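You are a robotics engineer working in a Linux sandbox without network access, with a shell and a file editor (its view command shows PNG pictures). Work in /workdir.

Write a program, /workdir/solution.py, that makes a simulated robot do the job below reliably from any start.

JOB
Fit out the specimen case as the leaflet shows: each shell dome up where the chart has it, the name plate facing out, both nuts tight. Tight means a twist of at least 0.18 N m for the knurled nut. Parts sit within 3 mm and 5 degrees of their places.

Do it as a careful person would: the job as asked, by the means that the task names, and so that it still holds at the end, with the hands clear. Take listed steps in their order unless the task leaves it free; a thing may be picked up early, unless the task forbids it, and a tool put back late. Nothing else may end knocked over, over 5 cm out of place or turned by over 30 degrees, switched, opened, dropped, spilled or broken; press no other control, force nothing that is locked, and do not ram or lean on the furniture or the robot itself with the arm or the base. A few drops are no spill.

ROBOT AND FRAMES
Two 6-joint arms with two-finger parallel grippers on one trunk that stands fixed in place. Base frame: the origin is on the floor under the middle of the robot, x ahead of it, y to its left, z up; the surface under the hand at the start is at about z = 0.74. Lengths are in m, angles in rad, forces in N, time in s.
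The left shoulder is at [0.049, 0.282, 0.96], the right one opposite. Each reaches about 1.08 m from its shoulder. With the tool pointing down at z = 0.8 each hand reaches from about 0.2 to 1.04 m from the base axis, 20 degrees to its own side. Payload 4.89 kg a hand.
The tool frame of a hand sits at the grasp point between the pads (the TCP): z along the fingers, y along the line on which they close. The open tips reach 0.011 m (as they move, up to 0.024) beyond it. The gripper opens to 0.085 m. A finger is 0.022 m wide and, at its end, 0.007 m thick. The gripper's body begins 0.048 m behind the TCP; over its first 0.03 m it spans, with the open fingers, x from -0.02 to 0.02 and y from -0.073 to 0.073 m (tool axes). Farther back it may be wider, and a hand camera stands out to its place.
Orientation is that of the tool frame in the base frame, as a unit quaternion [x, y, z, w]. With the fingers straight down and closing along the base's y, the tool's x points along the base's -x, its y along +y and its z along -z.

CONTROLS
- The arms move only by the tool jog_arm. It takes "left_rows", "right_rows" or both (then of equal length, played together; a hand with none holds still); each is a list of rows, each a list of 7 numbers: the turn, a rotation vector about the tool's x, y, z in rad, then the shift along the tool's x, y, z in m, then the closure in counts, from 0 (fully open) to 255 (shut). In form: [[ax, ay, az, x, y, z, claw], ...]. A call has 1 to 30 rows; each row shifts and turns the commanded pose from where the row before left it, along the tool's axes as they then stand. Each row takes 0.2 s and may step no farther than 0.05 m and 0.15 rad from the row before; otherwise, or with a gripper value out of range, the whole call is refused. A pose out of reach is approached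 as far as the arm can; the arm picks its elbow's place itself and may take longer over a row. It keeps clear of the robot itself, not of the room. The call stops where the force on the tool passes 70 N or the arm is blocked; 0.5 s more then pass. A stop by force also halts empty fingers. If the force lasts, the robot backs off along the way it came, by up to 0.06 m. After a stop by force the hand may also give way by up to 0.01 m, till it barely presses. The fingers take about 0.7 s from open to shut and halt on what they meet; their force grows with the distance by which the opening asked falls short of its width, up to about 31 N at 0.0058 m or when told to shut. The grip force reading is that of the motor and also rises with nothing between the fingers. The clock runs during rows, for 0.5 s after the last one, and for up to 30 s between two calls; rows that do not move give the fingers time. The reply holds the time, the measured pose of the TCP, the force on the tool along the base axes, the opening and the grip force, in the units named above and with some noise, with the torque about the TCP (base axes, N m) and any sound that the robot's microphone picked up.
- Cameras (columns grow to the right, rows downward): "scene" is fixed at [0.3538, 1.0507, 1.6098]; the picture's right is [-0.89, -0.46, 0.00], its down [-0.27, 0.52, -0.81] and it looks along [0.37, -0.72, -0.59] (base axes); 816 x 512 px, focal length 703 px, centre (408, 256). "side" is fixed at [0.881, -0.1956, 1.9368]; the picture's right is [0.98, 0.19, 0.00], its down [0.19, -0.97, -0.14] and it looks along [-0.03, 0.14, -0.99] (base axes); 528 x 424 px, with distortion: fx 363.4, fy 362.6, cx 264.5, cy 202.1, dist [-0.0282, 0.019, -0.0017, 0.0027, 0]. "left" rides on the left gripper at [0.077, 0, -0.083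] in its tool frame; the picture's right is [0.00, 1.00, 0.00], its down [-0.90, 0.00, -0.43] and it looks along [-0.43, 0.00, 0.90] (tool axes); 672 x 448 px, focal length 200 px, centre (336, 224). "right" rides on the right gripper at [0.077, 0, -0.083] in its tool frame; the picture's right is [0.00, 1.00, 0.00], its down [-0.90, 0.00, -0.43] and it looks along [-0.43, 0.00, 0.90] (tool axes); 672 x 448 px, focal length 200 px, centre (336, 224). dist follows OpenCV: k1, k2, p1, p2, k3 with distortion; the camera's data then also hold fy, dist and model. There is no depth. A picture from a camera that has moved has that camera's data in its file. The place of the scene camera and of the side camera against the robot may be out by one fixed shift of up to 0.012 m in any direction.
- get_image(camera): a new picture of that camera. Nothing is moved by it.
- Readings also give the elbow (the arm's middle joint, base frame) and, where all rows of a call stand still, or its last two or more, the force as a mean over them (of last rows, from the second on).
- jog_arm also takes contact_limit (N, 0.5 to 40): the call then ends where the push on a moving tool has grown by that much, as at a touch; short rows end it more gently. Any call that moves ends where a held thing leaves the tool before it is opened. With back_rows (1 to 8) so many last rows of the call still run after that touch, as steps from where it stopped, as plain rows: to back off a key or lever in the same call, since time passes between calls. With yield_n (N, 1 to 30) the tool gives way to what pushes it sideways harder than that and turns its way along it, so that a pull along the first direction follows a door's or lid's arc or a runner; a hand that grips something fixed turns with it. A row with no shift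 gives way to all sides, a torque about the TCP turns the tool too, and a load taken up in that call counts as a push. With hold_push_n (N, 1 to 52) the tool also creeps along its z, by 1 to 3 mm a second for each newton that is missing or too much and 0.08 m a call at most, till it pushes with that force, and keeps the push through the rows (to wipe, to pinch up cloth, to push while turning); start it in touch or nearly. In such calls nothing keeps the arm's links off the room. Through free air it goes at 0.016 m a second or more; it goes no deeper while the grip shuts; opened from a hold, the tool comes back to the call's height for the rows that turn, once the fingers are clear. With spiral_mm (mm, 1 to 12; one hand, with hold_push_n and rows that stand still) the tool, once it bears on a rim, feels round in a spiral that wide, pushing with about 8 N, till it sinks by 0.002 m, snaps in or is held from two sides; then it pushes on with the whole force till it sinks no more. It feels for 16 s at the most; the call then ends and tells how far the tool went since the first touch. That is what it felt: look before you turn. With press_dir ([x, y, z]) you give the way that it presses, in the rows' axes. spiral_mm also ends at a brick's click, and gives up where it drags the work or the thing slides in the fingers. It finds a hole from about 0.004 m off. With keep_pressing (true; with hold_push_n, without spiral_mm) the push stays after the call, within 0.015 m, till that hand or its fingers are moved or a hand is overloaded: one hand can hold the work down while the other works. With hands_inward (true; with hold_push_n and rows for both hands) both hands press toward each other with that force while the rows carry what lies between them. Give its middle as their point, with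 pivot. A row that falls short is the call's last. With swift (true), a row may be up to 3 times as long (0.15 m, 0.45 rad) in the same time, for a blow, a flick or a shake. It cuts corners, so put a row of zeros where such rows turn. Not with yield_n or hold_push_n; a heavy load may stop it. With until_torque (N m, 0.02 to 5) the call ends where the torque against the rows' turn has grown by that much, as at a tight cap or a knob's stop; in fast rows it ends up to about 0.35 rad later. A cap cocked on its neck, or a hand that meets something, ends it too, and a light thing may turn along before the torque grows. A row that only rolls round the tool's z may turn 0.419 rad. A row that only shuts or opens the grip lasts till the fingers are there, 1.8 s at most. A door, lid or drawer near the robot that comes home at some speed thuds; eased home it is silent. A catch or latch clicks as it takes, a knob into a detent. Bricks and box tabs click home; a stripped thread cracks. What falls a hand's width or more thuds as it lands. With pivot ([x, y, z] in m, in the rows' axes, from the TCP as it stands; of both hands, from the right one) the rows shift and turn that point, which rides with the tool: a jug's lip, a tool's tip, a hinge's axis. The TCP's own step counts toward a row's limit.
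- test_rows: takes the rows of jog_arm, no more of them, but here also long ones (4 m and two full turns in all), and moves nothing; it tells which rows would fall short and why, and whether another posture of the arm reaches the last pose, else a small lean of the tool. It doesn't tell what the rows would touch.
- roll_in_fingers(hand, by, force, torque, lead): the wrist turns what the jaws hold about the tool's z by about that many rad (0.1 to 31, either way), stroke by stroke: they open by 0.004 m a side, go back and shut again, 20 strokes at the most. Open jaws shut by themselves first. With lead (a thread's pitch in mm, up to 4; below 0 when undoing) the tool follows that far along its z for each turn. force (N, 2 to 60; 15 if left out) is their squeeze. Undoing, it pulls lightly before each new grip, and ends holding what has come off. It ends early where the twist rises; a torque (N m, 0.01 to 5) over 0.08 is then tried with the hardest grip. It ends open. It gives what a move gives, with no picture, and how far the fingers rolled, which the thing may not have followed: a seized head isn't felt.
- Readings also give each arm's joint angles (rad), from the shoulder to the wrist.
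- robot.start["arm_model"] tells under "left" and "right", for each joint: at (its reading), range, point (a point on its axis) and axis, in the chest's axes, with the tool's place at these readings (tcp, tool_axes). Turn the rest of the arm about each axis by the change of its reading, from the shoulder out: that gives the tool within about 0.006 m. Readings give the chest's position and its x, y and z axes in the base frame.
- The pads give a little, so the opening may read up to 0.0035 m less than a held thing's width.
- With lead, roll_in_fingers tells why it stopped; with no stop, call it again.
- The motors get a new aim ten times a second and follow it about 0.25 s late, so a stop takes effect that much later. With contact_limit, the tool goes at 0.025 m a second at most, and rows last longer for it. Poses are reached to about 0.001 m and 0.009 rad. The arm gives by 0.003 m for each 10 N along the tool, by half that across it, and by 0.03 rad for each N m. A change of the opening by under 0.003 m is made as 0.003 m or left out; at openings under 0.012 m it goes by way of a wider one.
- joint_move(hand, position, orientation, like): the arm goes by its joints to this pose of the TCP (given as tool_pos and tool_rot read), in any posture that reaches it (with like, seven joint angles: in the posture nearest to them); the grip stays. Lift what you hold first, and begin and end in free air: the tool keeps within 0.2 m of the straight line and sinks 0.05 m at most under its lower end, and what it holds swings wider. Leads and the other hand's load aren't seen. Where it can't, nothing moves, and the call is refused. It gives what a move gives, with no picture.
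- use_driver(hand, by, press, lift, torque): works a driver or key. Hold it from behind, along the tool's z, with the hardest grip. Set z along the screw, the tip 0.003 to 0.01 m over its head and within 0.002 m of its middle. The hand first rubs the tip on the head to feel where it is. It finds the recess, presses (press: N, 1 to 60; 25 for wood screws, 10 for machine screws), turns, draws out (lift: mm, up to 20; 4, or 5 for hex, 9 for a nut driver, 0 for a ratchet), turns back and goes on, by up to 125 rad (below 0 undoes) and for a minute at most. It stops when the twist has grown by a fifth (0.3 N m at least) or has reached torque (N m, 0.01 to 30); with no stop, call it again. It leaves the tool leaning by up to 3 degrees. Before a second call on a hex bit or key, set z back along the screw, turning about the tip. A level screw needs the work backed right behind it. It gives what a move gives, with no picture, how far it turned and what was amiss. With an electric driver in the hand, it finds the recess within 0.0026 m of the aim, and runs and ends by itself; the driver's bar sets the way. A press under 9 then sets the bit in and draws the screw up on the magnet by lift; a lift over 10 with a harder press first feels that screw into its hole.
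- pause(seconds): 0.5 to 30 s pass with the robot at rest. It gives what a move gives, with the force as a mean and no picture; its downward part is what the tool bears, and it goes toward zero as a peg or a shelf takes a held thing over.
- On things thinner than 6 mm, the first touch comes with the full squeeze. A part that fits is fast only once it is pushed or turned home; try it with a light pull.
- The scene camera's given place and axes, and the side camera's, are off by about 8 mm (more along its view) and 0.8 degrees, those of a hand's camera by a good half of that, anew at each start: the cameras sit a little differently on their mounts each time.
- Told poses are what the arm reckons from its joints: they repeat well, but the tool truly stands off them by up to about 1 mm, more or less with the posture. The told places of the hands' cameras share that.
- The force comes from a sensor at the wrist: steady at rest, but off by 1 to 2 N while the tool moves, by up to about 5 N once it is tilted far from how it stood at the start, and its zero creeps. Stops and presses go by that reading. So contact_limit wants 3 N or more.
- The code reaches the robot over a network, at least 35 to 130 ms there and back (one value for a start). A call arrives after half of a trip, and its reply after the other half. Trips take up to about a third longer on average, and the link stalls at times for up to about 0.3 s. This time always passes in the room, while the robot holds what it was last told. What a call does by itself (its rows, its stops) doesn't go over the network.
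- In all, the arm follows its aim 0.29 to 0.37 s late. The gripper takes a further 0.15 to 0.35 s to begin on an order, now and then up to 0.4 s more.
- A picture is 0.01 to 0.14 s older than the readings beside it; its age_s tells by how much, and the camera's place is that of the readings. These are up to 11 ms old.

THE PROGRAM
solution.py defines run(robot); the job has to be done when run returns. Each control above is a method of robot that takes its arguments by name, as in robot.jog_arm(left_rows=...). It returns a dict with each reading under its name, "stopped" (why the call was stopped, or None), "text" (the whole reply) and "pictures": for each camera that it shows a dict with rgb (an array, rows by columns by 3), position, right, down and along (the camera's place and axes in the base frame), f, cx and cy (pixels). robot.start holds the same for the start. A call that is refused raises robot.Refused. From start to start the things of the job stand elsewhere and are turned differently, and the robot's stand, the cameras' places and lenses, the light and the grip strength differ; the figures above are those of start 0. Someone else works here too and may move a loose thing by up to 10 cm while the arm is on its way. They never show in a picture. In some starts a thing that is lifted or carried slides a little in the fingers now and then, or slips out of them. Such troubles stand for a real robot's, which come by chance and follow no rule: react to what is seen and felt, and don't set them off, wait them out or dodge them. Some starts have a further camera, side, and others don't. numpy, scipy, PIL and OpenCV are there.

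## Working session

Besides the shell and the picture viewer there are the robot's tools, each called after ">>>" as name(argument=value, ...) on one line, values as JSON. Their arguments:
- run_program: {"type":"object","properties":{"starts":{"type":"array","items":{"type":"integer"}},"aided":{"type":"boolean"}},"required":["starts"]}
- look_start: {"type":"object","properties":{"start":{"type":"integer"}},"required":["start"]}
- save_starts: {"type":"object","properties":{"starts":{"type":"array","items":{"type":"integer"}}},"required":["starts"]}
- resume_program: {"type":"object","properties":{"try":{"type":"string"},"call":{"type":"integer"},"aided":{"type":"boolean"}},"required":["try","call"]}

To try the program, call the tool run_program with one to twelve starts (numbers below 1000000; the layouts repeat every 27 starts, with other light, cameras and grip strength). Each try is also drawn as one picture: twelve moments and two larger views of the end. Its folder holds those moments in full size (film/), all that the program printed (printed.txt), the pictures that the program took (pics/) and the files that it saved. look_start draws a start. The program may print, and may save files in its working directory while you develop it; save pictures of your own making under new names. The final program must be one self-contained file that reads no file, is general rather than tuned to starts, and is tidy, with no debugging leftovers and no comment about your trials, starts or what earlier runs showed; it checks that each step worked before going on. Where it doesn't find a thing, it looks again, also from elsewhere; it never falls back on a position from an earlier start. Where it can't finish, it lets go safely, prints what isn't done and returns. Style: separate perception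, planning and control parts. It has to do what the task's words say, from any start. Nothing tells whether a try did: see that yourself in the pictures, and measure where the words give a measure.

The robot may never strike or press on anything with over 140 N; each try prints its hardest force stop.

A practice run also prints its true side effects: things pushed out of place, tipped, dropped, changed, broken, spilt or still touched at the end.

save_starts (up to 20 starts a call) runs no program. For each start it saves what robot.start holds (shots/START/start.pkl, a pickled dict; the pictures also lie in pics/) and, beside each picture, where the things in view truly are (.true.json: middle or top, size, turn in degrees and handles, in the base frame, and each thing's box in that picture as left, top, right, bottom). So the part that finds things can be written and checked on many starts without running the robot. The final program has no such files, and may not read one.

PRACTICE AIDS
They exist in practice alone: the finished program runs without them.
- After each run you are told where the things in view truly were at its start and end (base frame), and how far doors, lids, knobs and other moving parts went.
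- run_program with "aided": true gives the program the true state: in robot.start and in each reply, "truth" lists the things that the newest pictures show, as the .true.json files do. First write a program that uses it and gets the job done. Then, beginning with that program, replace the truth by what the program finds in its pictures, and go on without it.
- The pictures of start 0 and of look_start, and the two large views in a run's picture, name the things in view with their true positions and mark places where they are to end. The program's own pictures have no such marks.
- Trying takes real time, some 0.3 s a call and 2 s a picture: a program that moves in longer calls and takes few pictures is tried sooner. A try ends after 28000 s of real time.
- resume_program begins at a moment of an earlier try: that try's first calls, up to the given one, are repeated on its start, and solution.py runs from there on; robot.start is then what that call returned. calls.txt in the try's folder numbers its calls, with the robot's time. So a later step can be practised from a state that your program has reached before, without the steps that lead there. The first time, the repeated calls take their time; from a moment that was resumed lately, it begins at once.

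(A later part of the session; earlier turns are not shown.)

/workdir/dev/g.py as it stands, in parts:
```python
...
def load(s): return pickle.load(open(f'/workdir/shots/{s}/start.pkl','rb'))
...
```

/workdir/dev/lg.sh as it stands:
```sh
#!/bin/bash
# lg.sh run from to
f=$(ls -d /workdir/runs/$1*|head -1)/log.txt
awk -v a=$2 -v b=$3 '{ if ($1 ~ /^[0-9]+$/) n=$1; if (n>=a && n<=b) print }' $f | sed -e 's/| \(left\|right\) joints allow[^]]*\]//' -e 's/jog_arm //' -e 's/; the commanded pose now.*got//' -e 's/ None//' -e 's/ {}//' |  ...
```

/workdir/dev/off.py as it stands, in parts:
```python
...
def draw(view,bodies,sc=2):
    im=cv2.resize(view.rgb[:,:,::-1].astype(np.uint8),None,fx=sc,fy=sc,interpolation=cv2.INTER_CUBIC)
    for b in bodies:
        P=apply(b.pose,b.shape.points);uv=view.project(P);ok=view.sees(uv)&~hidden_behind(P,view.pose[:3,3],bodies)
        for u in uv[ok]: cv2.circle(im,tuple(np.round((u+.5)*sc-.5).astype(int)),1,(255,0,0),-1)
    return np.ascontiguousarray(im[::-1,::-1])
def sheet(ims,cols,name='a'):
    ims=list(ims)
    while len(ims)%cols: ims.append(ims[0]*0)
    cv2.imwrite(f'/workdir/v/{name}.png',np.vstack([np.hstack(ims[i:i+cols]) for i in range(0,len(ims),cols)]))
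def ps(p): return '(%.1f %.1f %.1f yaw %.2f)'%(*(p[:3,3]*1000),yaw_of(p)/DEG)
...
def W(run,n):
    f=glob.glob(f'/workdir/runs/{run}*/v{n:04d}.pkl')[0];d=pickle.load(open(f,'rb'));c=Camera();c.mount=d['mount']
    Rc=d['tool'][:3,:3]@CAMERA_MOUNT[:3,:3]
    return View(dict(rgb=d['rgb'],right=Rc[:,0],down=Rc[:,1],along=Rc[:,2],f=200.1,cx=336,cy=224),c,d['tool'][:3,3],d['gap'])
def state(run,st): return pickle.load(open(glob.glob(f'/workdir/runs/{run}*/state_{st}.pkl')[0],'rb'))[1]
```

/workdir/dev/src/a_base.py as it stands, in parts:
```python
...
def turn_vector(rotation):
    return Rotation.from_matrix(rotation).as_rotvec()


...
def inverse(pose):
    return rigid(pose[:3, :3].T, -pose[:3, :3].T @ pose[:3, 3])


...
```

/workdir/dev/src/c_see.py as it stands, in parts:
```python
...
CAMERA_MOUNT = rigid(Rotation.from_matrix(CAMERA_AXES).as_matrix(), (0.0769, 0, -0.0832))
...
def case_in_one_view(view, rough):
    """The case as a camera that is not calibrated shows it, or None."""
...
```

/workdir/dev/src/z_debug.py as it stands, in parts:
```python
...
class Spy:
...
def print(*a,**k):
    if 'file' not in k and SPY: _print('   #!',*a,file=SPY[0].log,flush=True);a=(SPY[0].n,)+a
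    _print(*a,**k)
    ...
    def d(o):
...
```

View /workdir/v/a.png

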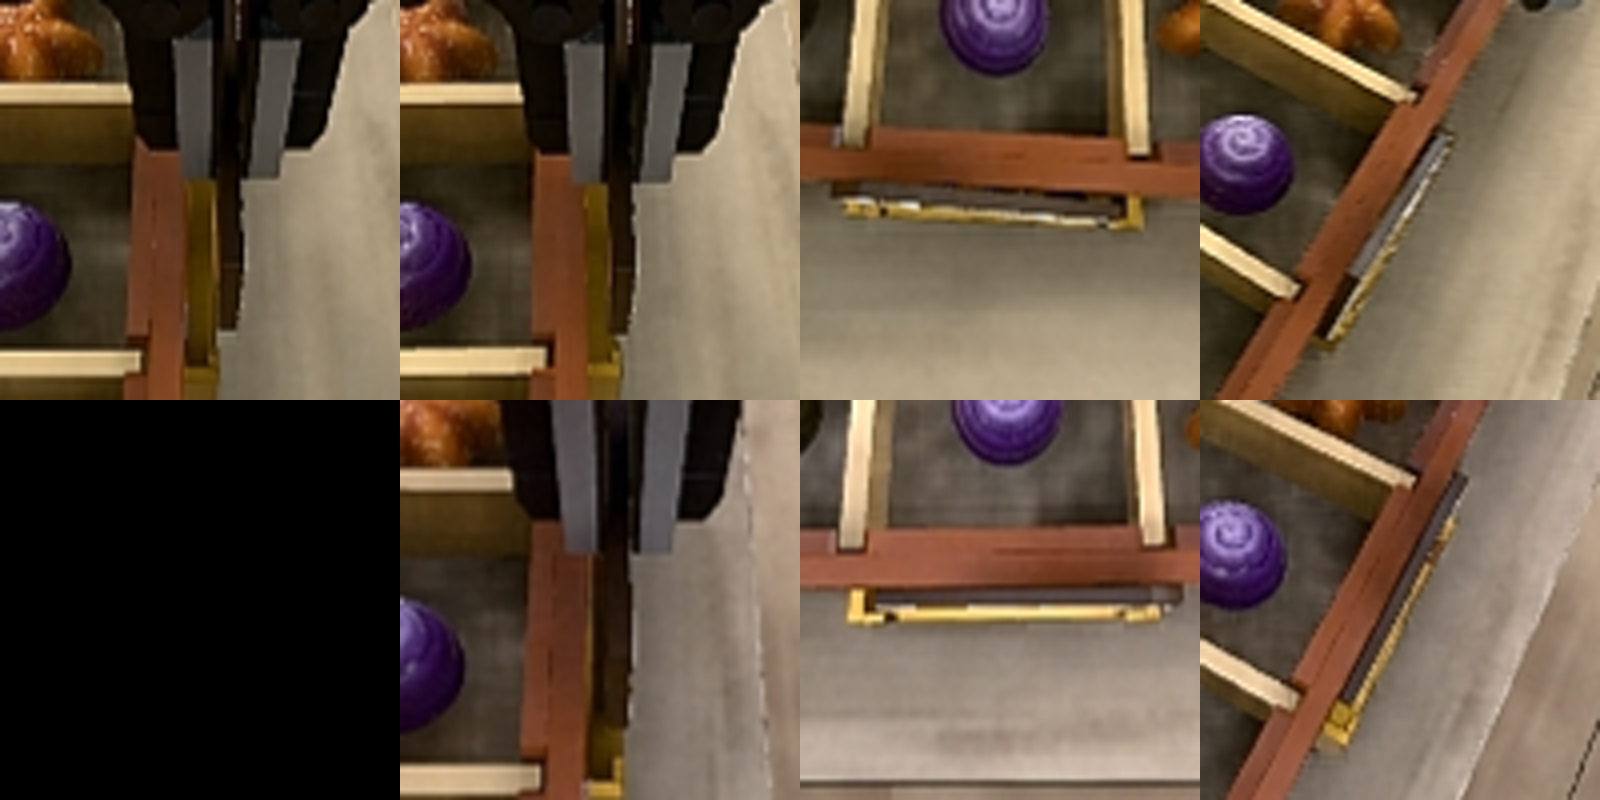

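```bash
cd /workdir/dev
grep -h 'camera\|#!' ../runs/026_*/log.txt | grep -v DONE | grep camera; ./lg.sh 026_start101 300 330 190 | sed -e 's/ t [0-9.]* / /' -e 's/ M \[[^]]*\]//'| grep -v get_im
```

```text
   # right camera [  5.4   0.7 -11.8 -13.7  -0.5   6. ] 0.94 (940.2 -78.1 740.0 yaw -88.97)
   # left camera [ 0.1  1.   1.9  3.  -5.6 -4.7] 0.91
   # left camera [ 0.4 -0.2  3.   1.  -6.6 -6.6] 0.89
   # right camera [  5.2   0.1 -11.1 -14.3   0.6   4. ] 0.92
   # right camera [-2.6  4.3  2.8 -0.5  2.9 13. ] 0.90 (918.1 -40.6 740.0 yaw -86.57)
   # left camera [ -0.8   0.7   3.4   3.2  18.7 -48.8] 0.80
   # left camera [ -1.3   1.5   3.    5.9  13.2 -40.5] 0.60
   #! calibrating the left camera: the left camera could not be calibrated
   # left camera [ -0.9   1.1   2.9   0.6   6.4 -29.5] 0.61
   #! calibrating the left camera: the left camera could not be calibrated
   # left camera [-0.3  3.4  4.3  6.  -3.8 -5.5] 0.77
   # right camera [-3.3  4.6  2.9  1.7  4.8 10.9] 0.90
   # right camera [ 1.5 -0.5  0.  -0.1  5.2 -1.6] 0.93 (914.8 -58.4 740.0 yaw -95.40)
   # left camera [-0.5  3.4  7.4 -6.4  7.1  1.1] 0.94
   # left camera [-0.8  2.9  7.5 -8.2  7.1  3.7] 0.92
   # right camera [ 1.3 -0.4  0.2  0.3  5.  -3.4] 0.94
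   # right camera [  3.4   6.    6.8  -5.  -11.9   1.9] 0.91 (916.1 -4.0 740.0 yaw -95.00)
   # left camera [ 4.1  3.  -2.1 -7.1 -0.9 -4.3] 0.94
   # right camera [ 0.3  6.3  1.9 -1.8 -1.7 -2.3] 0.86 (922.8 -52.9 740.0 yaw -93.67)
   # left camera [-0.9  2.3 -1.6 -1.9  4.2 -4.1] 0.93
   # left camera [-1.   1.8 -0.9 -1.9  2.7 -2.4] 0.91
   # right camera [ 0.1  5.8  2.3 -2.2 -2.2 -2.8] 0.89
   # right camera [ 2.3  3.2 -1.5 -3.1 -2.9  4.9] 0.84 (923.0 -142.9 740.0 yaw -84.91)
   # left camera [-14.8 -13.9  -2.4  13.7  -1.7  -1.3] 0.00
   #! finding the things: the left camera could not be calibrated
   # right camera [ 2.1  3.6 -1.4 -1.9 -1.8  3.4] 0.83 (922.8 -142.6 740.0 yaw -84.82)
   # left camera [ -0.4   1.5 -10.6   2.3   1.4  -5.5] 0.84
300 left 1 [0.6879, -0.0584, 0.8116] [0.404, 0.915, 0.001, 0.002] F [0.2, -0.4, -0.7] gap 0.0304 32.5 
301 left 18 {'contact_limit': 3} [0.6879, -0.0579, 0.7765] [0.404, 0.915, 0.001, 0.002] F [-0.5, -0.3, 0.7] gap 0.0304 32.7 stopped in row 17 (left hand): the f
   # put 8.52 30.40
302 left 1 [0.6879, -0.0579, 0.7765] [0.404, 0.915, 0.001, 0.002] F [-0.1, 0.0, 0.2] gap 0.0351 0.1 
303 left 4 [0.6881, -0.058, 0.8118] [0.404, 0.915, 0.001, 0.002] F [-0.2, -0.6, -1.0] gap 0.0351 0.0 
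304 left 8 [0.7634, -0.0577, 0.8227] [0.0, 1.0, 0.003, -0.001] F [-0.7, -0.3, 0.2] gap 0.085 0.0 
   # refit case 0 (725.4 -56.2 740.0 yaw -88.62) 0.86 370 moved 3.39
   # sight violet snail 0.02 (689.7 -57.6 748.0 yaw 0.00) 1.24 in case (0.5 -35.8 8.0 yaw 88.62)
   # DONE violet snail
306 left 17 [1.0695, 0.4526, 0.8547] [0.003, 0.972, 0.002, 0.234] F [-0.5, -0.8, 0.5] gap 0.085 0.1 
   # sight rock mussel 0.02 (1073.2 457.8 740.0 yaw 51.00) 0.96 in case (-505.5 360.1 0.0 yaw 139.62)
308 left 3 [1.069, 0.4574, 0.795] [-0.015, 0.972, 0.006, 0.235] F [0.1, -0.2, 0.6] gap 0.0523 0.0 
309 left 15 {'contact_limit': 3} [1.0689, 0.4571, 0.763] [-0.015, 0.972, 0.006, 0.235] F [-0.1, -0.6, 1.7] gap 0.0523 0.0 stopped in row 15 (left hand): the forc
   # take rock mussel width 40.82 short 4.49 yaw 2.14
310 left 1 [1.0689, 0.457, 0.7662] [-0.014, 0.972, 0.006, 0.235] F [-0.4, -0.4, 0.4] gap 0.0523 0.0 
311 left 1 [1.0693, 0.4572, 0.7679] [-0.015, 0.972, 0.006, 0.236] F [0.0, -0.5, 2.9] gap 0.0215 32.6 
   # gap 21.50
312 left 17 [0.8866, 0.4587, 0.7786] [-0.014, 0.971, 0.007, 0.238] F [-0.3, 0.1, 0.7] gap 0.0211 33.2 
313 left 7 {'contact_limit': 3} [0.8872, 0.459, 0.7687] [-0.014, 0.971, 0.007, 0.238] F [-0.5, -0.7, 1.4] gap 0.0211 32.4 stopped in row 7 (left hand): the forc
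   # put 4.94 21.10
314 left 1 [0.8872, 0.4589, 0.7687] [-0.014, 0.971, 0.007, 0.238] F [-0.1, -0.9, 0.7] gap 0.0254 0.1 
315 left 4 [0.8869, 0.4589, 0.8036] [-0.014, 0.971, 0.007, 0.238] F [-0.1, -0.6, 0.0] gap 0.0254 0.1 
316 left 6 [0.9665, 0.4586, 0.8218] [0.001, 1.0, 0.002, 0.003] F [-0.6, -0.3, -0.7] gap 0.085 0.0 
   # sight rock mussel 0.02 (885.3 455.2 740.0 yaw 9.50) 1.13 in case (-507.4 172.2 0.0 yaw 98.12)
318 left 5 [0.886, 0.4554, 0.7939] [-0.08, 0.997, 0.002, 0.002] F [-0.5, -0.4, -1.1] gap 0.0359 0.0 
319 left 15 {'contact_limit': 3} [0.8857, 0.455, 0.7627] [-0.08, 0.997, 0.002, 0.002] F [0.3, 0.0, 0.3] gap 0.0359 0.0 stopped in row 15 (left hand): the force
   # take rock mussel width 24.00 short 4.17 yaw 9.50
320 left 1 [0.8857, 0.4551, 0.7649] [-0.08, 0.997, 0.002, 0.002] F [0.2, -0.3, -1.2] gap 0.0359 0.0 
321 left 1 [0.8857, 0.455, 0.7652] [-0.081, 0.997, 0.003, 0.003] F [-0.2, -0.5, 1.6] gap 0.023 32.6 
   # gap 23.00
322 left 28 [0.7744, 0.0012, 0.8263] [0.63, 0.777, 0.002, 0.0] F [-0.6, 0.1, -0.8] gap 0.0226 33.1 
323 left 4 [0.7608, -0.0556, 0.8125] [0.7, 0.714, 0.002, 0.0] F [-0.3, -0.2, -0.5] gap 0.0226 33.3 
   # refit case 0 (726.3 -57.1 740.0 yaw -88.78) 0.48 183 moved 1.25
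   # refit case 0.33 (720.8 -121.6 738.4 yaw -88.78) 0.66 213 moved 65.59
325 left 2 [0.7557, -0.1214, 0.8119] [0.7, 0.714, 0.002, 0.0] F [0.3, 0.0, -0.9] gap 0.0226 33.0 
326 left 18 {'contact_limit': 3} [0.7555, -0.1215, 0.7888] [0.7, 0.714, 0.002, 0.0] F [0.1, -0.2, 1.0] gap 0.0226 32.8 stopped in row 12 (left hand): the force
   # put 19.61 22.60
327 left 1 [0.7564, -0.1217, 0.7889] [0.7, 0.714, 0.002, 0.0] F [-0.4, -0.7, -0.1] gap 0.0269 0.1 
328 left 4 [0.7561, -0.1215, 0.8242] [0.7, 0.714, 0.002, 0.0] F [-0.3, -0.4, -1.0] gap 0.0269 0.0 
329 left 14 [0.801, -0.0987, 0.8226] [-0.002, 1.0, 0.004, 0.001] F [-0.3, -0.1, -0.1] gap 0.0846 0.1 
   # refit case 0 (720.6 -121.5 740.7 yaw -88.37) 0.47 247 moved 0.20
   # refit case 0.33 (859.3 -51.7 741.2 yaw -89.42) 0.44 301 moved 155.20
   #! rock mussel: the case is not where it was
```

```bash
cd /workdir/dev; for s in 100 101 102 103 104 113; do python3 -c "
import json,glob
print($s,[ (lambda d:(d.get('f'),d.get('cx'),d.get('cy')))(json.load(open(sorted(glob.glob('../runs/026_start$s/pics/*_%s.json'%c))[-1]))) for c in ('left','right')])"; done; ./lg.sh 026_start101 1 22 120 | grep -v '^[0-9]* \(left\|right\)' | tr '\n' ' '; cat > t1.py <<'E'
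exec(open('off.py').read())
ims=[]
for run in ('026_start101','026_start113'):
    case=state(run,'finding_the_things')['case'][2]
    for n in (14,16,18,20):
        v=W(run,n);v.camera.mount=CAMERA_MOUNT.copy()
        b=case_in_one_view(v,case)
        print(run,n,b and (round(b.support,2),b.seen,ps(inverse(case)@b.pose),np.round(turn_vector((inverse(case)@b.pose)[:3,:3])*1000)))
        ims.append(draw(v,[b] if b else [],1)[:, 60:-60])
sheet([cv2.resize(i,None,fx=.8,fy=.8) for i in ims],4)
E
python3 t1.py
```

```text
100 [(200.1, 336.0, 224.0), (200.1, 336.0, 224.0)]
101 [(200.1, 336.0, 224.0), (200.1, 336.0, 224.0)]
102 [(200.1, 336.0, 224.0), (200.1, 336.0, 224.0)]
103 [(200.1, 336.0, 224.0), (200.1, 336.0, 224.0)]
104 [(200.1, 336.0, 224.0), (200.1, 336.0, 224.0)]
113 [(200.1, 336.0, 224.0), (200.1, 336.0, 224.0)]
3 get_image right    # search case (911.0 -40.0 740.0 yaw -85.50) 0.90 5 get_image right 7 get_image right 9 get_image right 11 get_image right    # right camera [-2.6  4.3  2.8 -0.5  2.9 13. ] 0.90 (918.1 -40.6 740.0 yaw -86.57)    # refit lid 0 (719.6 -49.4 738.6 yaw -88.98) 0.97 292 moved 0.37    # case (918.1 -40.6 740.0 yaw -86.57) rack (832.5 -270.0 740.0 yaw -2.00) 1.03 14 get_image left 16 get_image left 18 get_image left 20 get_image left    # left camera [ -0.8   0.7   3.4   3.2  18.7 -48.8] 0.80    # DONE finding the things 026_start101 14 (np.float64(0.66), 331, '(-19.5 -12.1 0.9 yaw 0.12)', array([ 7., 13.,  2.]))
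026_start101 16 (np.float64(0.9), 324, '(1.8 -1.3 2.4 yaw -0.14)', array([ 6.,  3., -2.]))
026_start101 18 (np.float64(0.96), 307, '(-0.7 -2.3 4.2 yaw -0.05)', array([ 5., -1., -1.]))
026_start101 20 (np.float64(0.85), 266, '(1.1 1.5 0.2 yaw -0.17)', array([ 5.,  5., -3.]))
026_start113 14 (np.float64(0.67), 339, '(30.2 12.2 7.4 yaw -0.18)', array([-17.,  -4.,  -3.]))
026_start113 16 (np.float64(0.89), 314, '(0.1 -3.6 -10.5 yaw -0.42)', array([-5.,  4., -7.]))
026_start113 18 (np.float64(0.91), 256, '(-3.9 0.4 -9.3 yaw -0.32)', array([-0.,  4., -6.]))
026_start113 20 (np.float64(0.81), 278, '(4.0 -1.1 -11.1 yaw -0.32)', array([-3., -1., -6.]))
```

View /workdir/v/a.png

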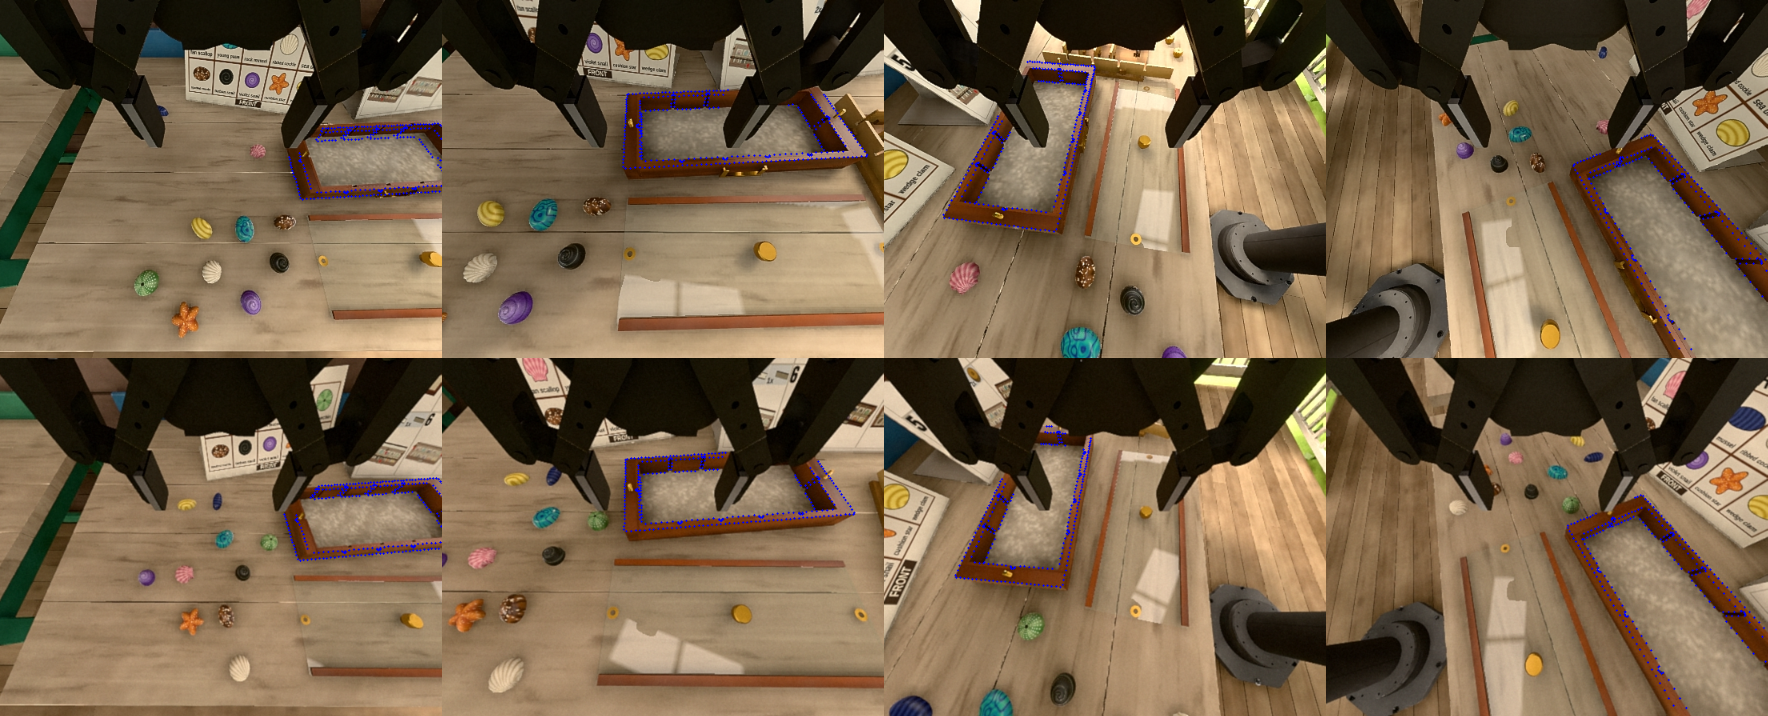

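```bash
cd /workdir/dev; f() { ./lg.sh $1 $2 $3 200 | sed -e 's/ t [0-9.]* / /' -e 's/ M \[[^]]*\]//' -e 's/stopped in row/st/' -e 's/(left hand): the force.*//' -e "s/{'contact_limit': \(.\).*}/L\1/" -e 's/ in case (.*//'| grep -v 'get_im\|refit'; echo; }; f 026_start102 205 221; f 026_start102 266 282; f 026_start104 229 238;  f 026_start104 254 264; f 026_start101 178 187
```

```text
   # sight sea urchin 0.02 (756.9 -185.0 748.0 yaw 0.00) 0.86
   # DONE sea urchin
206 right 14 [0.559, -0.4996, 0.9797] [0.002, 1.0, -0.002, 0.0] F [0.5, 0.6, -0.2] gap 0.0847 0.0 
207 left 11 [0.8183, 0.2991, 0.8201] [-0.001, 1.0, 0.0, -0.003] F [-0.1, -1.2, 0.1] gap 0.0847 0.1 
   # sight cushion star 0.02 (738.7 298.4 740.0 yaw 1.50) 1.06
209 left 5 [0.7376, 0.3, 0.7921] [0.142, 0.99, 0.0, 0.0] F [0.0, -0.9, 0.0] gap 0.0507 0.0 
210 left 15 L3 [0.7399, 0.3001, 0.761] [0.141, 0.99, 0.0, -0.001] F [-0.5, -0.8, 1.2] gap 0.0507 0.5 st 15 
   # take cushion star width 39.48 short 4.75 yaw -16.50
211 left 1 [0.74, 0.2999, 0.7641] [0.141, 0.99, -0.001, -0.001] F [0.1, -0.5, 0.0] gap 0.0507 0.0 
212 left 1 [0.7415, 0.2993, 0.776] [0.141, 0.99, -0.002, 0.0] F [-2.8, -2.4, 24.4] gap 0.0 17.6 
   #! cushion star: the left hand missed its grip
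213 left 2 [0.7394, 0.2996, 0.8182] [0.141, 0.99, -0.002, -0.002] F [-0.3, -0.5, -0.1] gap 0.0 11.7 st 2 (left hand): the held thing left the tool; the comman
214 right 1 [0.559, -0.4999, 0.9796] [0.002, 1.0, -0.002, 0.0] F [0.2, 0.1, -0.1] gap 0.0847 0.1 
215 left 5 [0.8152, 0.2988, 0.8216] [-0.002, 1.0, -0.002, -0.003] F [-0.2, -0.6, 0.2] gap 0.0851 0.0 
   # sight cushion star 0.02 (735.4 301.1 740.0 yaw 1.50) 1.04
217 left 5 [0.7349, 0.3021, 0.7919] [0.139, 0.99, -0.003, 0.0] F [0.0, -0.7, 0.8] gap 0.0511 0.0 
218 left 15 L3 [0.7346, 0.3019, 0.761] [0.139, 0.99, -0.002, 0.0] F [0.0, -1.1, 1.1] gap 0.0511 0.1 st 15 
   # take cushion star width 39.48 short 4.93 yaw -16.50
219 left 1 [0.7348, 0.3021, 0.764] [0.139, 0.99, -0.003, 0.0] F [0.0, -0.6, 0.1] gap 0.0511 0.1 
220 left 1 [0.7348, 0.302, 0.7642] [0.143, 0.99, -0.003, 0.0] F [0.1, -1.0, 0.5] gap 0.0391 27.3 
   # gap 39.10
221 left 27 [0.6847, -0.1191, 0.8134] [0.411, 0.912, -0.002, -0.003] F [-0.1, -0.9, 0.5] gap 0.0391 27.5 

266 left 9 [0.7614, -0.0533, 0.8218] [0.002, 1.0, -0.002, -0.002] F [0.2, -0.9, 0.2] gap 0.0844 0.0 
   # sight violet snail 0.02 (684.1 -54.3 748.0 yaw 0.00) 1.11
   # DONE violet snail
268 left 11 [0.9632, 0.2099, 0.8507] [0.003, 0.999, -0.001, 0.051] F [0.3, -1.5, 0.7] gap 0.0844 0.1 
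   # sight rock mussel 0.02 (960.3 186.9 740.0 yaw 123.00) 1.30
270 left 3 [0.9617, 0.1872, 0.793] [-0.003, 0.997, 0.001, 0.077] F [1.1, -1.0, 0.0] gap 0.0557 0.0 
271 left 15 L3 [0.9618, 0.1872, 0.7613] [-0.004, 0.997, 0.0, 0.077] F [0.7, -1.5, 0.9] gap 0.0557 0.1 st 15 
   # take rock mussel width 44.09 short 4.54 yaw 0.48
272 left 1 [0.9621, 0.1869, 0.7646] [-0.004, 0.997, 0.001, 0.077] F [0.7, -1.3, 0.6] gap 0.0557 0.1 
273 left 1 [0.9617, 0.1867, 0.7683] [-0.003, 0.997, 0.001, 0.078] F [-0.1, -0.6, 5.8] gap 0.0224 28.4 
   #! rock mussel: the left hand missed its grip
274 left 28 L3 [0.9617, 0.1867, 0.7688] [-0.003, 0.997, 0.0, 0.077] F [1.2, -1.9, 1.6] gap 0.022 28.1 st 3 
275 left 1 [0.9619, 0.1867, 0.7678] [-0.003, 0.997, 0.0, 0.077] F [1.1, -1.3, 0.1] gap 0.0276 0.0 
276 left 2 [0.9619, 0.1867, 0.8292] [-0.003, 0.997, 0.0, 0.077] F [0.9, -1.2, 0.0] gap 0.0276 0.0 
277 right 1 [0.559, -0.5, 0.9797] [0.002, 1.0, -0.002, 0.0] F [0.0, -0.7, 0.3] gap 0.0847 0.1 
278 left 3 [0.9739, 0.2022, 0.8522] [0.002, 0.997, 0.0, 0.078] F [0.7, -1.4, 0.0] gap 0.0847 0.0 
   # sight rock mussel 0.02 (955.8 186.5 740.0 yaw 174.50) 1.24
280 left 3 [0.9576, 0.1865, 0.7942] [-0.003, 0.999, -0.001, 0.052] F [0.7, -1.5, -0.2] gap 0.0359 0.0 
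281 left 15 L3 [0.9584, 0.1868, 0.7642] [-0.003, 0.999, -0.001, 0.052] F [0.4, -1.0, 0.3] gap 0.0359 0.1 st 15 
   # take rock mussel width 24.42 short 4.68 yaw 0.39
282 left 1 [0.9585, 0.1867, 0.7663] [-0.003, 0.999, -0.001, 0.052] F [0.5, -1.2, 0.4] gap 0.0359 0.0 

   # sight cushion star 0.02 (961.4 198.4 740.0 yaw 29.00) 0.80
230 left 3 [0.9632, 0.199, 0.7923] [-0.01, 0.999, 0.0, 0.05] F [-1.0, -0.1, 1.3] gap 0.0526 0.0 
231 left 15 L3 [0.9646, 0.199, 0.7612] [-0.01, 0.999, 0.0, 0.049] F [-1.5, 0.1, 0.8] gap 0.0526 0.1 st 15 
   # take cushion star width 40.68 short 4.16 yaw 1.19
232 left 1 [0.9644, 0.1991, 0.7647] [-0.01, 0.999, -0.001, 0.05] F [-1.0, -0.2, -0.3] gap 0.0526 0.0 
233 left 1 [0.9644, 0.199, 0.7652] [-0.01, 0.999, -0.001, 0.05] F [-1.6, 0.3, 2.3] gap 0.0374 39.3 
   # gap 37.40
234 left 14 [0.9644, 0.1989, 0.8215] [-0.01, 0.999, -0.001, 0.051] F [-0.5, 0.0, 0.7] gap 0.0133 1.9 st 4 (left hand): the held thing left the tool; the com
   #! cushion star: the left hand was stopped: st 4 (left hand): the held thing left the tool; the commanded pose is now the measured one
235 left 28 L3 [0.9636, 0.1993, 0.7648] [-0.01, 0.999, -0.001, 0.05] F [-1.3, 0.0, 0.7] gap 0.0 30.5 st 24 
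236 left 1 [0.9635, 0.1993, 0.7651] [-0.01, 0.999, -0.001, 0.05] F [-1.2, -0.1, 1.6] gap 0.0059 0.0 
237 left 2 [0.9635, 0.1992, 0.8293] [-0.01, 0.999, -0.001, 0.05] F [-0.7, -0.1, -0.4] gap 0.0059 0.2 
238 right 1 [0.5595, -0.4998, 0.9794] [0.001, 1.0, 0.001, -0.001] F [1.2, 0.5, -0.3] gap 0.085 0.0 

   # sight cushion star 0.02 (680.5 -127.9 748.0 yaw 3.00) 1.13
   # DONE cushion star
255 left 15 [0.9608, 0.3235, 0.8201] [0.0, 1.0, -0.002, -0.003] F [-0.4, -0.3, 0.0] gap 0.0842 0.0 
   # sight rock mussel 0.02 (963.6 312.7 740.0 yaw 99.00) 1.11
257 left 4 [0.9679, 0.313, 0.7912] [0.057, 0.998, -0.003, 0.024] F [-0.8, -0.4, 0.8] gap 0.0605 0.1 
258 left 15 L3 [0.9676, 0.3126, 0.7593] [0.057, 0.998, -0.002, 0.024] F [-0.4, -0.1, 1.5] gap 0.0605 0.1 st 15 
   # take rock mussel width 48.54 short 4.41 yaw -6.77
259 left 1 [0.9679, 0.3126, 0.7635] [0.057, 0.998, -0.003, 0.024] F [-0.5, -0.2, 0.2] gap 0.0605 0.0 
260 left 1 [0.9678, 0.3125, 0.7649] [0.057, 0.998, -0.003, 0.025] F [-0.5, -1.1, 1.9] gap 0.0222 39.8 st 1 (left hand): the held thing left the tool; the comm
   #! rock mussel: the left hand missed its grip
261 left 28 L3 [0.9677, 0.3127, 0.7649] [0.057, 0.998, -0.003, 0.025] F [-1.0, -0.4, 1.5] gap 0.0222 39.7 st 3 
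262 left 1 [0.9678, 0.3127, 0.7649] [0.057, 0.998, -0.003, 0.025] F [-0.4, -0.4, 0.6] gap 0.0281 0.1 
263 left 2 [0.9676, 0.3127, 0.8302] [0.057, 0.998, -0.003, 0.025] F [-1.3, 0.4, -0.4] gap 0.0281 0.1 
264 right 1 [0.5595, -0.4999, 0.9795] [0.001, 1.0, 0.001, -0.001] F [1.1, 0.3, -0.7] gap 0.085 0.1 

   # sight wedge clam 0.02 (773.5 332.9 740.0 yaw 46.50) 1.17
179 left 8 [0.7734, 0.3324, 0.7931] [-0.393, 0.919, 0.001, 0.001] F [-0.2, -0.9, 0.0] gap 0.0421 0.1 
180 left 15 L3 [0.773, 0.333, 0.762] [-0.393, 0.919, 0.001, 0.001] F [0.0, -0.1, 0.9] gap 0.0421 0.1 st 15 
   # take wedge clam width 30.00 short 4.05 yaw 46.50
181 left 1 [0.7733, 0.3329, 0.7641] [-0.393, 0.919, 0.001, 0.001] F [-0.2, -0.2, -0.2] gap 0.0421 0.1 
182 left 1 [0.7733, 0.333, 0.7644] [-0.393, 0.919, 0.001, 0.001] F [-0.1, 0.0, 0.4] gap 0.0281 32.6 
   # gap 28.10
183 left 28 [0.7726, 0.3265, 0.8284] [-0.389, 0.921, 0.003, 0.0] F [-0.1, 0.1, -0.2] gap 0.0 26.3 st 5 (left hand): the held thing left the tool; the comman
   #! wedge clam: the left hand was stopped: st 5 (left hand): the held thing left the tool; the commanded pose is now the measured one
184 left 1 [0.7726, 0.3265, 0.8299] [-0.389, 0.921, 0.002, -0.001] F [-0.2, -0.1, -0.7] gap 0.0 26.4 
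185 right 1 [0.5588, -0.4999, 0.979] [0.0, 1.0, 0.001, -0.001] F [-0.4, 0.0, 0.0] gap 0.085 0.1 
186 left 8 [0.85, 0.3261, 0.8213] [0.0, 1.0, 0.004, -0.003] F [-0.7, -0.4, 0.5] gap 0.0846 0.0 
   # sight wedge clam 0.02 (771.6 336.9 740.0 yaw 40.00) 1.16
```

```bash
cd /workdir/dev; f() { ./lg.sh $1 $2 $3 260 | sed -e 's/ t [0-9.]* / /' -e 's/stopped in row/st/' -e 's/(left hand): the force.*//' -e "s/{'contact_limit': \(.\).*}/L\1/" -e 's/ in case (.*//'| grep -v 'get_im'; echo; }; f 026_start103 22 32; cat > t1.py <<'E'
exec(open('off.py').read())
a=draw(W('026_start103',31),[],1)
b=cv2.imread('../runs/026_start103/film.png')[600:1000,:640]
sheet([a[:400,16:656],b],2)
E
python3 t1.py; grep -h 'refit' ../runs/026_start10[0234]/log.txt | awk '{print $3,$4,$(NF-3),$(NF-2),$NF}' | awk '$3<0.76 || $5>3' | tr '\n' ';'
```

```text
22 right 15 [0.7761, -0.0512, 0.8473] [0.001, 1.0, 0.001, 0.001] F [-0.7, 0.7, -0.3] M [-0.1, -0.11, 0.0] gap 0.0853 0.0 
   # refit lid 0 (699.2 -50.8 739.6 yaw -89.24) 0.88 198 moved 0.36
24 right 6 [0.6944, -0.0514, 0.7986] [-0.008, 0.994, -0.001, 0.105] F [0.0, -0.7, -0.5] M [0.09, -0.01, 0.06] gap 0.0397 0.1 
25 right 11 L4 [0.6947, -0.0518, 0.7717] [-0.007, 0.994, -0.001, 0.105] F [0.2, -0.4, -0.8] M [0.07, 0.01, 0.04] gap 0.0397 0.1 
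26 right 1 [0.6945, -0.0517, 0.7729] [-0.007, 0.994, 0.0, 0.105] F [0.2, 0.6, -0.4] M [0.18, 0.1, 0.04] gap 0.0227 26.8 
27 right 16 [0.7089, -0.2038, 0.8389] [-0.008, 0.994, 0.001, 0.105] F [-0.1, -0.2, -0.5] M [0.03, -0.03, 0.03] gap 0.0 21.9 st 13 (right hand): the held thing left the tool; the commanded pose is now the measured one  stopped in row 13 (righ
   #! bringing the case within reach: the right hand was stopped: st 13 (right hand): the held thing left the tool; the commanded pose is now the measured one
28 left 1 [0.5605, 0.4998, 0.9808] [-0.001, 1.0, 0.0, 0.0] F [0.1, 0.3, 0.4] M [-0.04, -0.01, 0.0] gap 0.0853 0.0 
29 right 1 [0.709, -0.2039, 0.8389] [-0.008, 0.994, -0.001, 0.104] F [0.5, -0.2, -0.8] M [0.03, 0.07, 0.04] gap 0.0 22.4 
30 right 7 [0.776, -0.0504, 0.8464] [-0.001, 1.0, -0.002, 0.0] F [0.1, -0.6, -0.3] M [0.07, 0.02, 0.03] gap 0.0853 0.1 
   # refit lid 0 (699.5 -50.9 742.5 yaw -87.61) 0.28 205 moved 0.28
   # refit lid 0.33 (717.5 -164.8 741.0 yaw -87.08) 0.59 242 moved 115.42
   #! bringing the case within reach: the lid is not where it was
32 left 1 [0.5605, 0.4998, 0.9808] [-0.001, 1.0, 0.0, 0.0] F [-0.2, 0.5, 0.1] M [-0.07, -0.02, 0.0] gap 0.0853 0.0 

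lid 0 0.69 163 4.75;lid 0 0.68 163 5.14;lid 0 0.65 164 4.31;lid 0 0.28 205 0.28;lid 0.33 0.59 242 115.42;lid 0 0.28 204 0.29;lid 0.33 0.56 245 115.61;lid 0 0.30 203 0.95;lid 0.33 0.57 245 115.55;lid 0 0.58 159 0.66;lid 0.33 0.39 157 5.29;lid 0 0.73 162 0.32;
```

View /workdir/v/a.png

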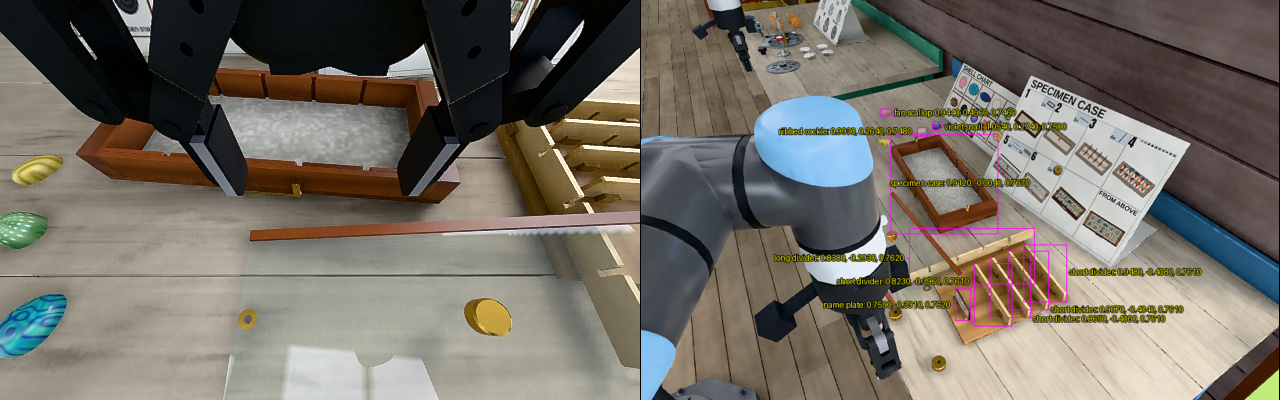

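```bash
cd /workdir/dev
for s in 100 102 104; do grep -h 'steer\|sight.* 748.0\|# put' ../runs/026_start$s/log.txt | sed -e 's/sight //' -e 's/0.02 ([^)]*)//' -e 's/in case//' -e 's/ 8.0 yaw//' -e 's/   # //' | grep -B2 -A1 steer | tr '\n' ';'; echo; done; grep -h '# left [0-9-]' ../runs/026_*/log.txt | awk '{print $3}' | tr '\n' ' '; grep -h 'sight' ../runs/026_*/log.txt | awk '{ if ($8=="748.0") k="case"; else k="table"; print k,$3$4,$11}' | sort -k1,1 -k3,3n | awk '{c[$1]++; if (c[$1]<9) printf "%s %s %s; ",$1,$2,$3}'; grep -h '# nut\|probe' ../runs/026_start10[124]/log.txt | tr '\n' ' '
```

```text
put 3.77 30.80;turban snail  0.50  (-64.7 -32.9 92.50);steer 4.30 0.00 [-2.57  0.45];turban snail  0.53  (-64.9 -32.8 92.48);steer 4.17 0.00 [-2.67  0.21];turban snail  0.50  (-64.0 -32.7 92.48);steer 3.88 0.00 [-2.74  1.09];turban snail  0.50  (-65.2 -32.9 92.48);
put 0.00 33.30;young paua  1.14  (-65.9 32.2 92.94);steer 6.48 -2.94 [ 3.33 -0.86];young paua  1.13  (-65.5 32.2 92.94);steer 6.15 -2.94 [ 3.33 -0.48];young paua  1.12  (-66.0 32.4 92.95);steer 6.53 -2.95 [ 3.14 -0.98];young paua  1.12  (-66.3 32.0 92.91);put 4.13 26.40;spotted cowrie  0.85  (-129.7 -35.2 83.43);steer 7.21 6.57 [-0.31  0.25];spotted cowrie  0.86  (-129.4 -35.3 84.93);steer 7.33 5.07 [-0.17  0.64];spotted cowrie  0.88  (-129.4 -35.4 84.92);steer 7.02 5.08 [-0.1  0.6];spotted cowrie  0.86  (-129.3 -35.4 84.92);
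put 0.00 33.10;young paua  1.17  (-66.2 38.2 93.77);steer 6.56 -3.77 [-2.7  -1.08];young paua  1.21  (-66.0 37.8 93.80);steer 6.15 -3.80 [-2.33 -0.88];young paua  1.19  (-65.5 37.6 90.75);put 4.19 30.40;turban snail  0.56  (-67.5 -35.5 92.25);steer 7.25 0.00 [-0.08 -2.55];turban snail  0.52  (-67.5 -35.5 92.23);steer 7.15 0.00 [-0.09 -2.51];turban snail  0.50  (-69.3 -35.9 92.23);steer 7.75 0.00 [ 0.27 -4.34];turban snail  0.52  (-67.5 -35.4 92.24);
-0.10 -0.10 -0.10 -0.13 -0.10 -0.20 -0.30 0.20 0.13 0.04 0.10 -0.24 0.10 0.10 -0.43 0.10 0.06 -0.20 -0.10 0.14 case turbansnail 0.50; case turbansnail 0.50; case turbansnail 0.50; case turbansnail 0.50; case turbansnail 0.52; case turbansnail 0.52; case fanscallop 0.53; case turbansnail 0.53; table ribbedcockle 0.64; table seaurchin 0.65; table spottedcowrie 0.69; table spottedcowrie 0.74; table seaurchin 0.75; table fanscallop 0.78; table fanscallop 0.79; table fanscallop 0.79;    # probe 4.26    # nut (-0.0 0.2 5.6 yaw 88.74)    # nut (-1.3 -0.1 -0.2 yaw 131.19)    # probe 4.82    # nut (-0.8 -0.0 10.5 yaw 88.56)    # nut (-0.7 -0.1 9.2 yaw 88.56)    # nut (-0.3 -0.6 5.6 yaw 88.56)    # nut (-0.3 -0.2 -0.6 yaw 116.56)    # probe 4.47    # nut (0.8 0.4 10.4 yaw 89.26)    # nut (0.8 -0.3 5.6 yaw 89.26)    # nut (0.4 1.8 0.0 yaw 137.05)    # probe 5.07    # nut (1.3 -0.0 9.8 yaw 179.62)    # nut (0.7 0.3 5.4 yaw 179.62)    # nut (0.5 0.7 0.3 yaw -141.20)    # probe 4.77    # probe 3.90    # nut (-0.5 -0.5 4.4 yaw 92.18)    # nut (-0.9 -0.4 -1.4 yaw 122.56)    # probe 4.30    # nut (0.1 -0.7 9.4 yaw 91.97)    # nut (0.2 -0.3 5.7 yaw 91.86)    # nut (-0.7 -1.4 -0.1 yaw 72.99)    # probe 4.00 
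```

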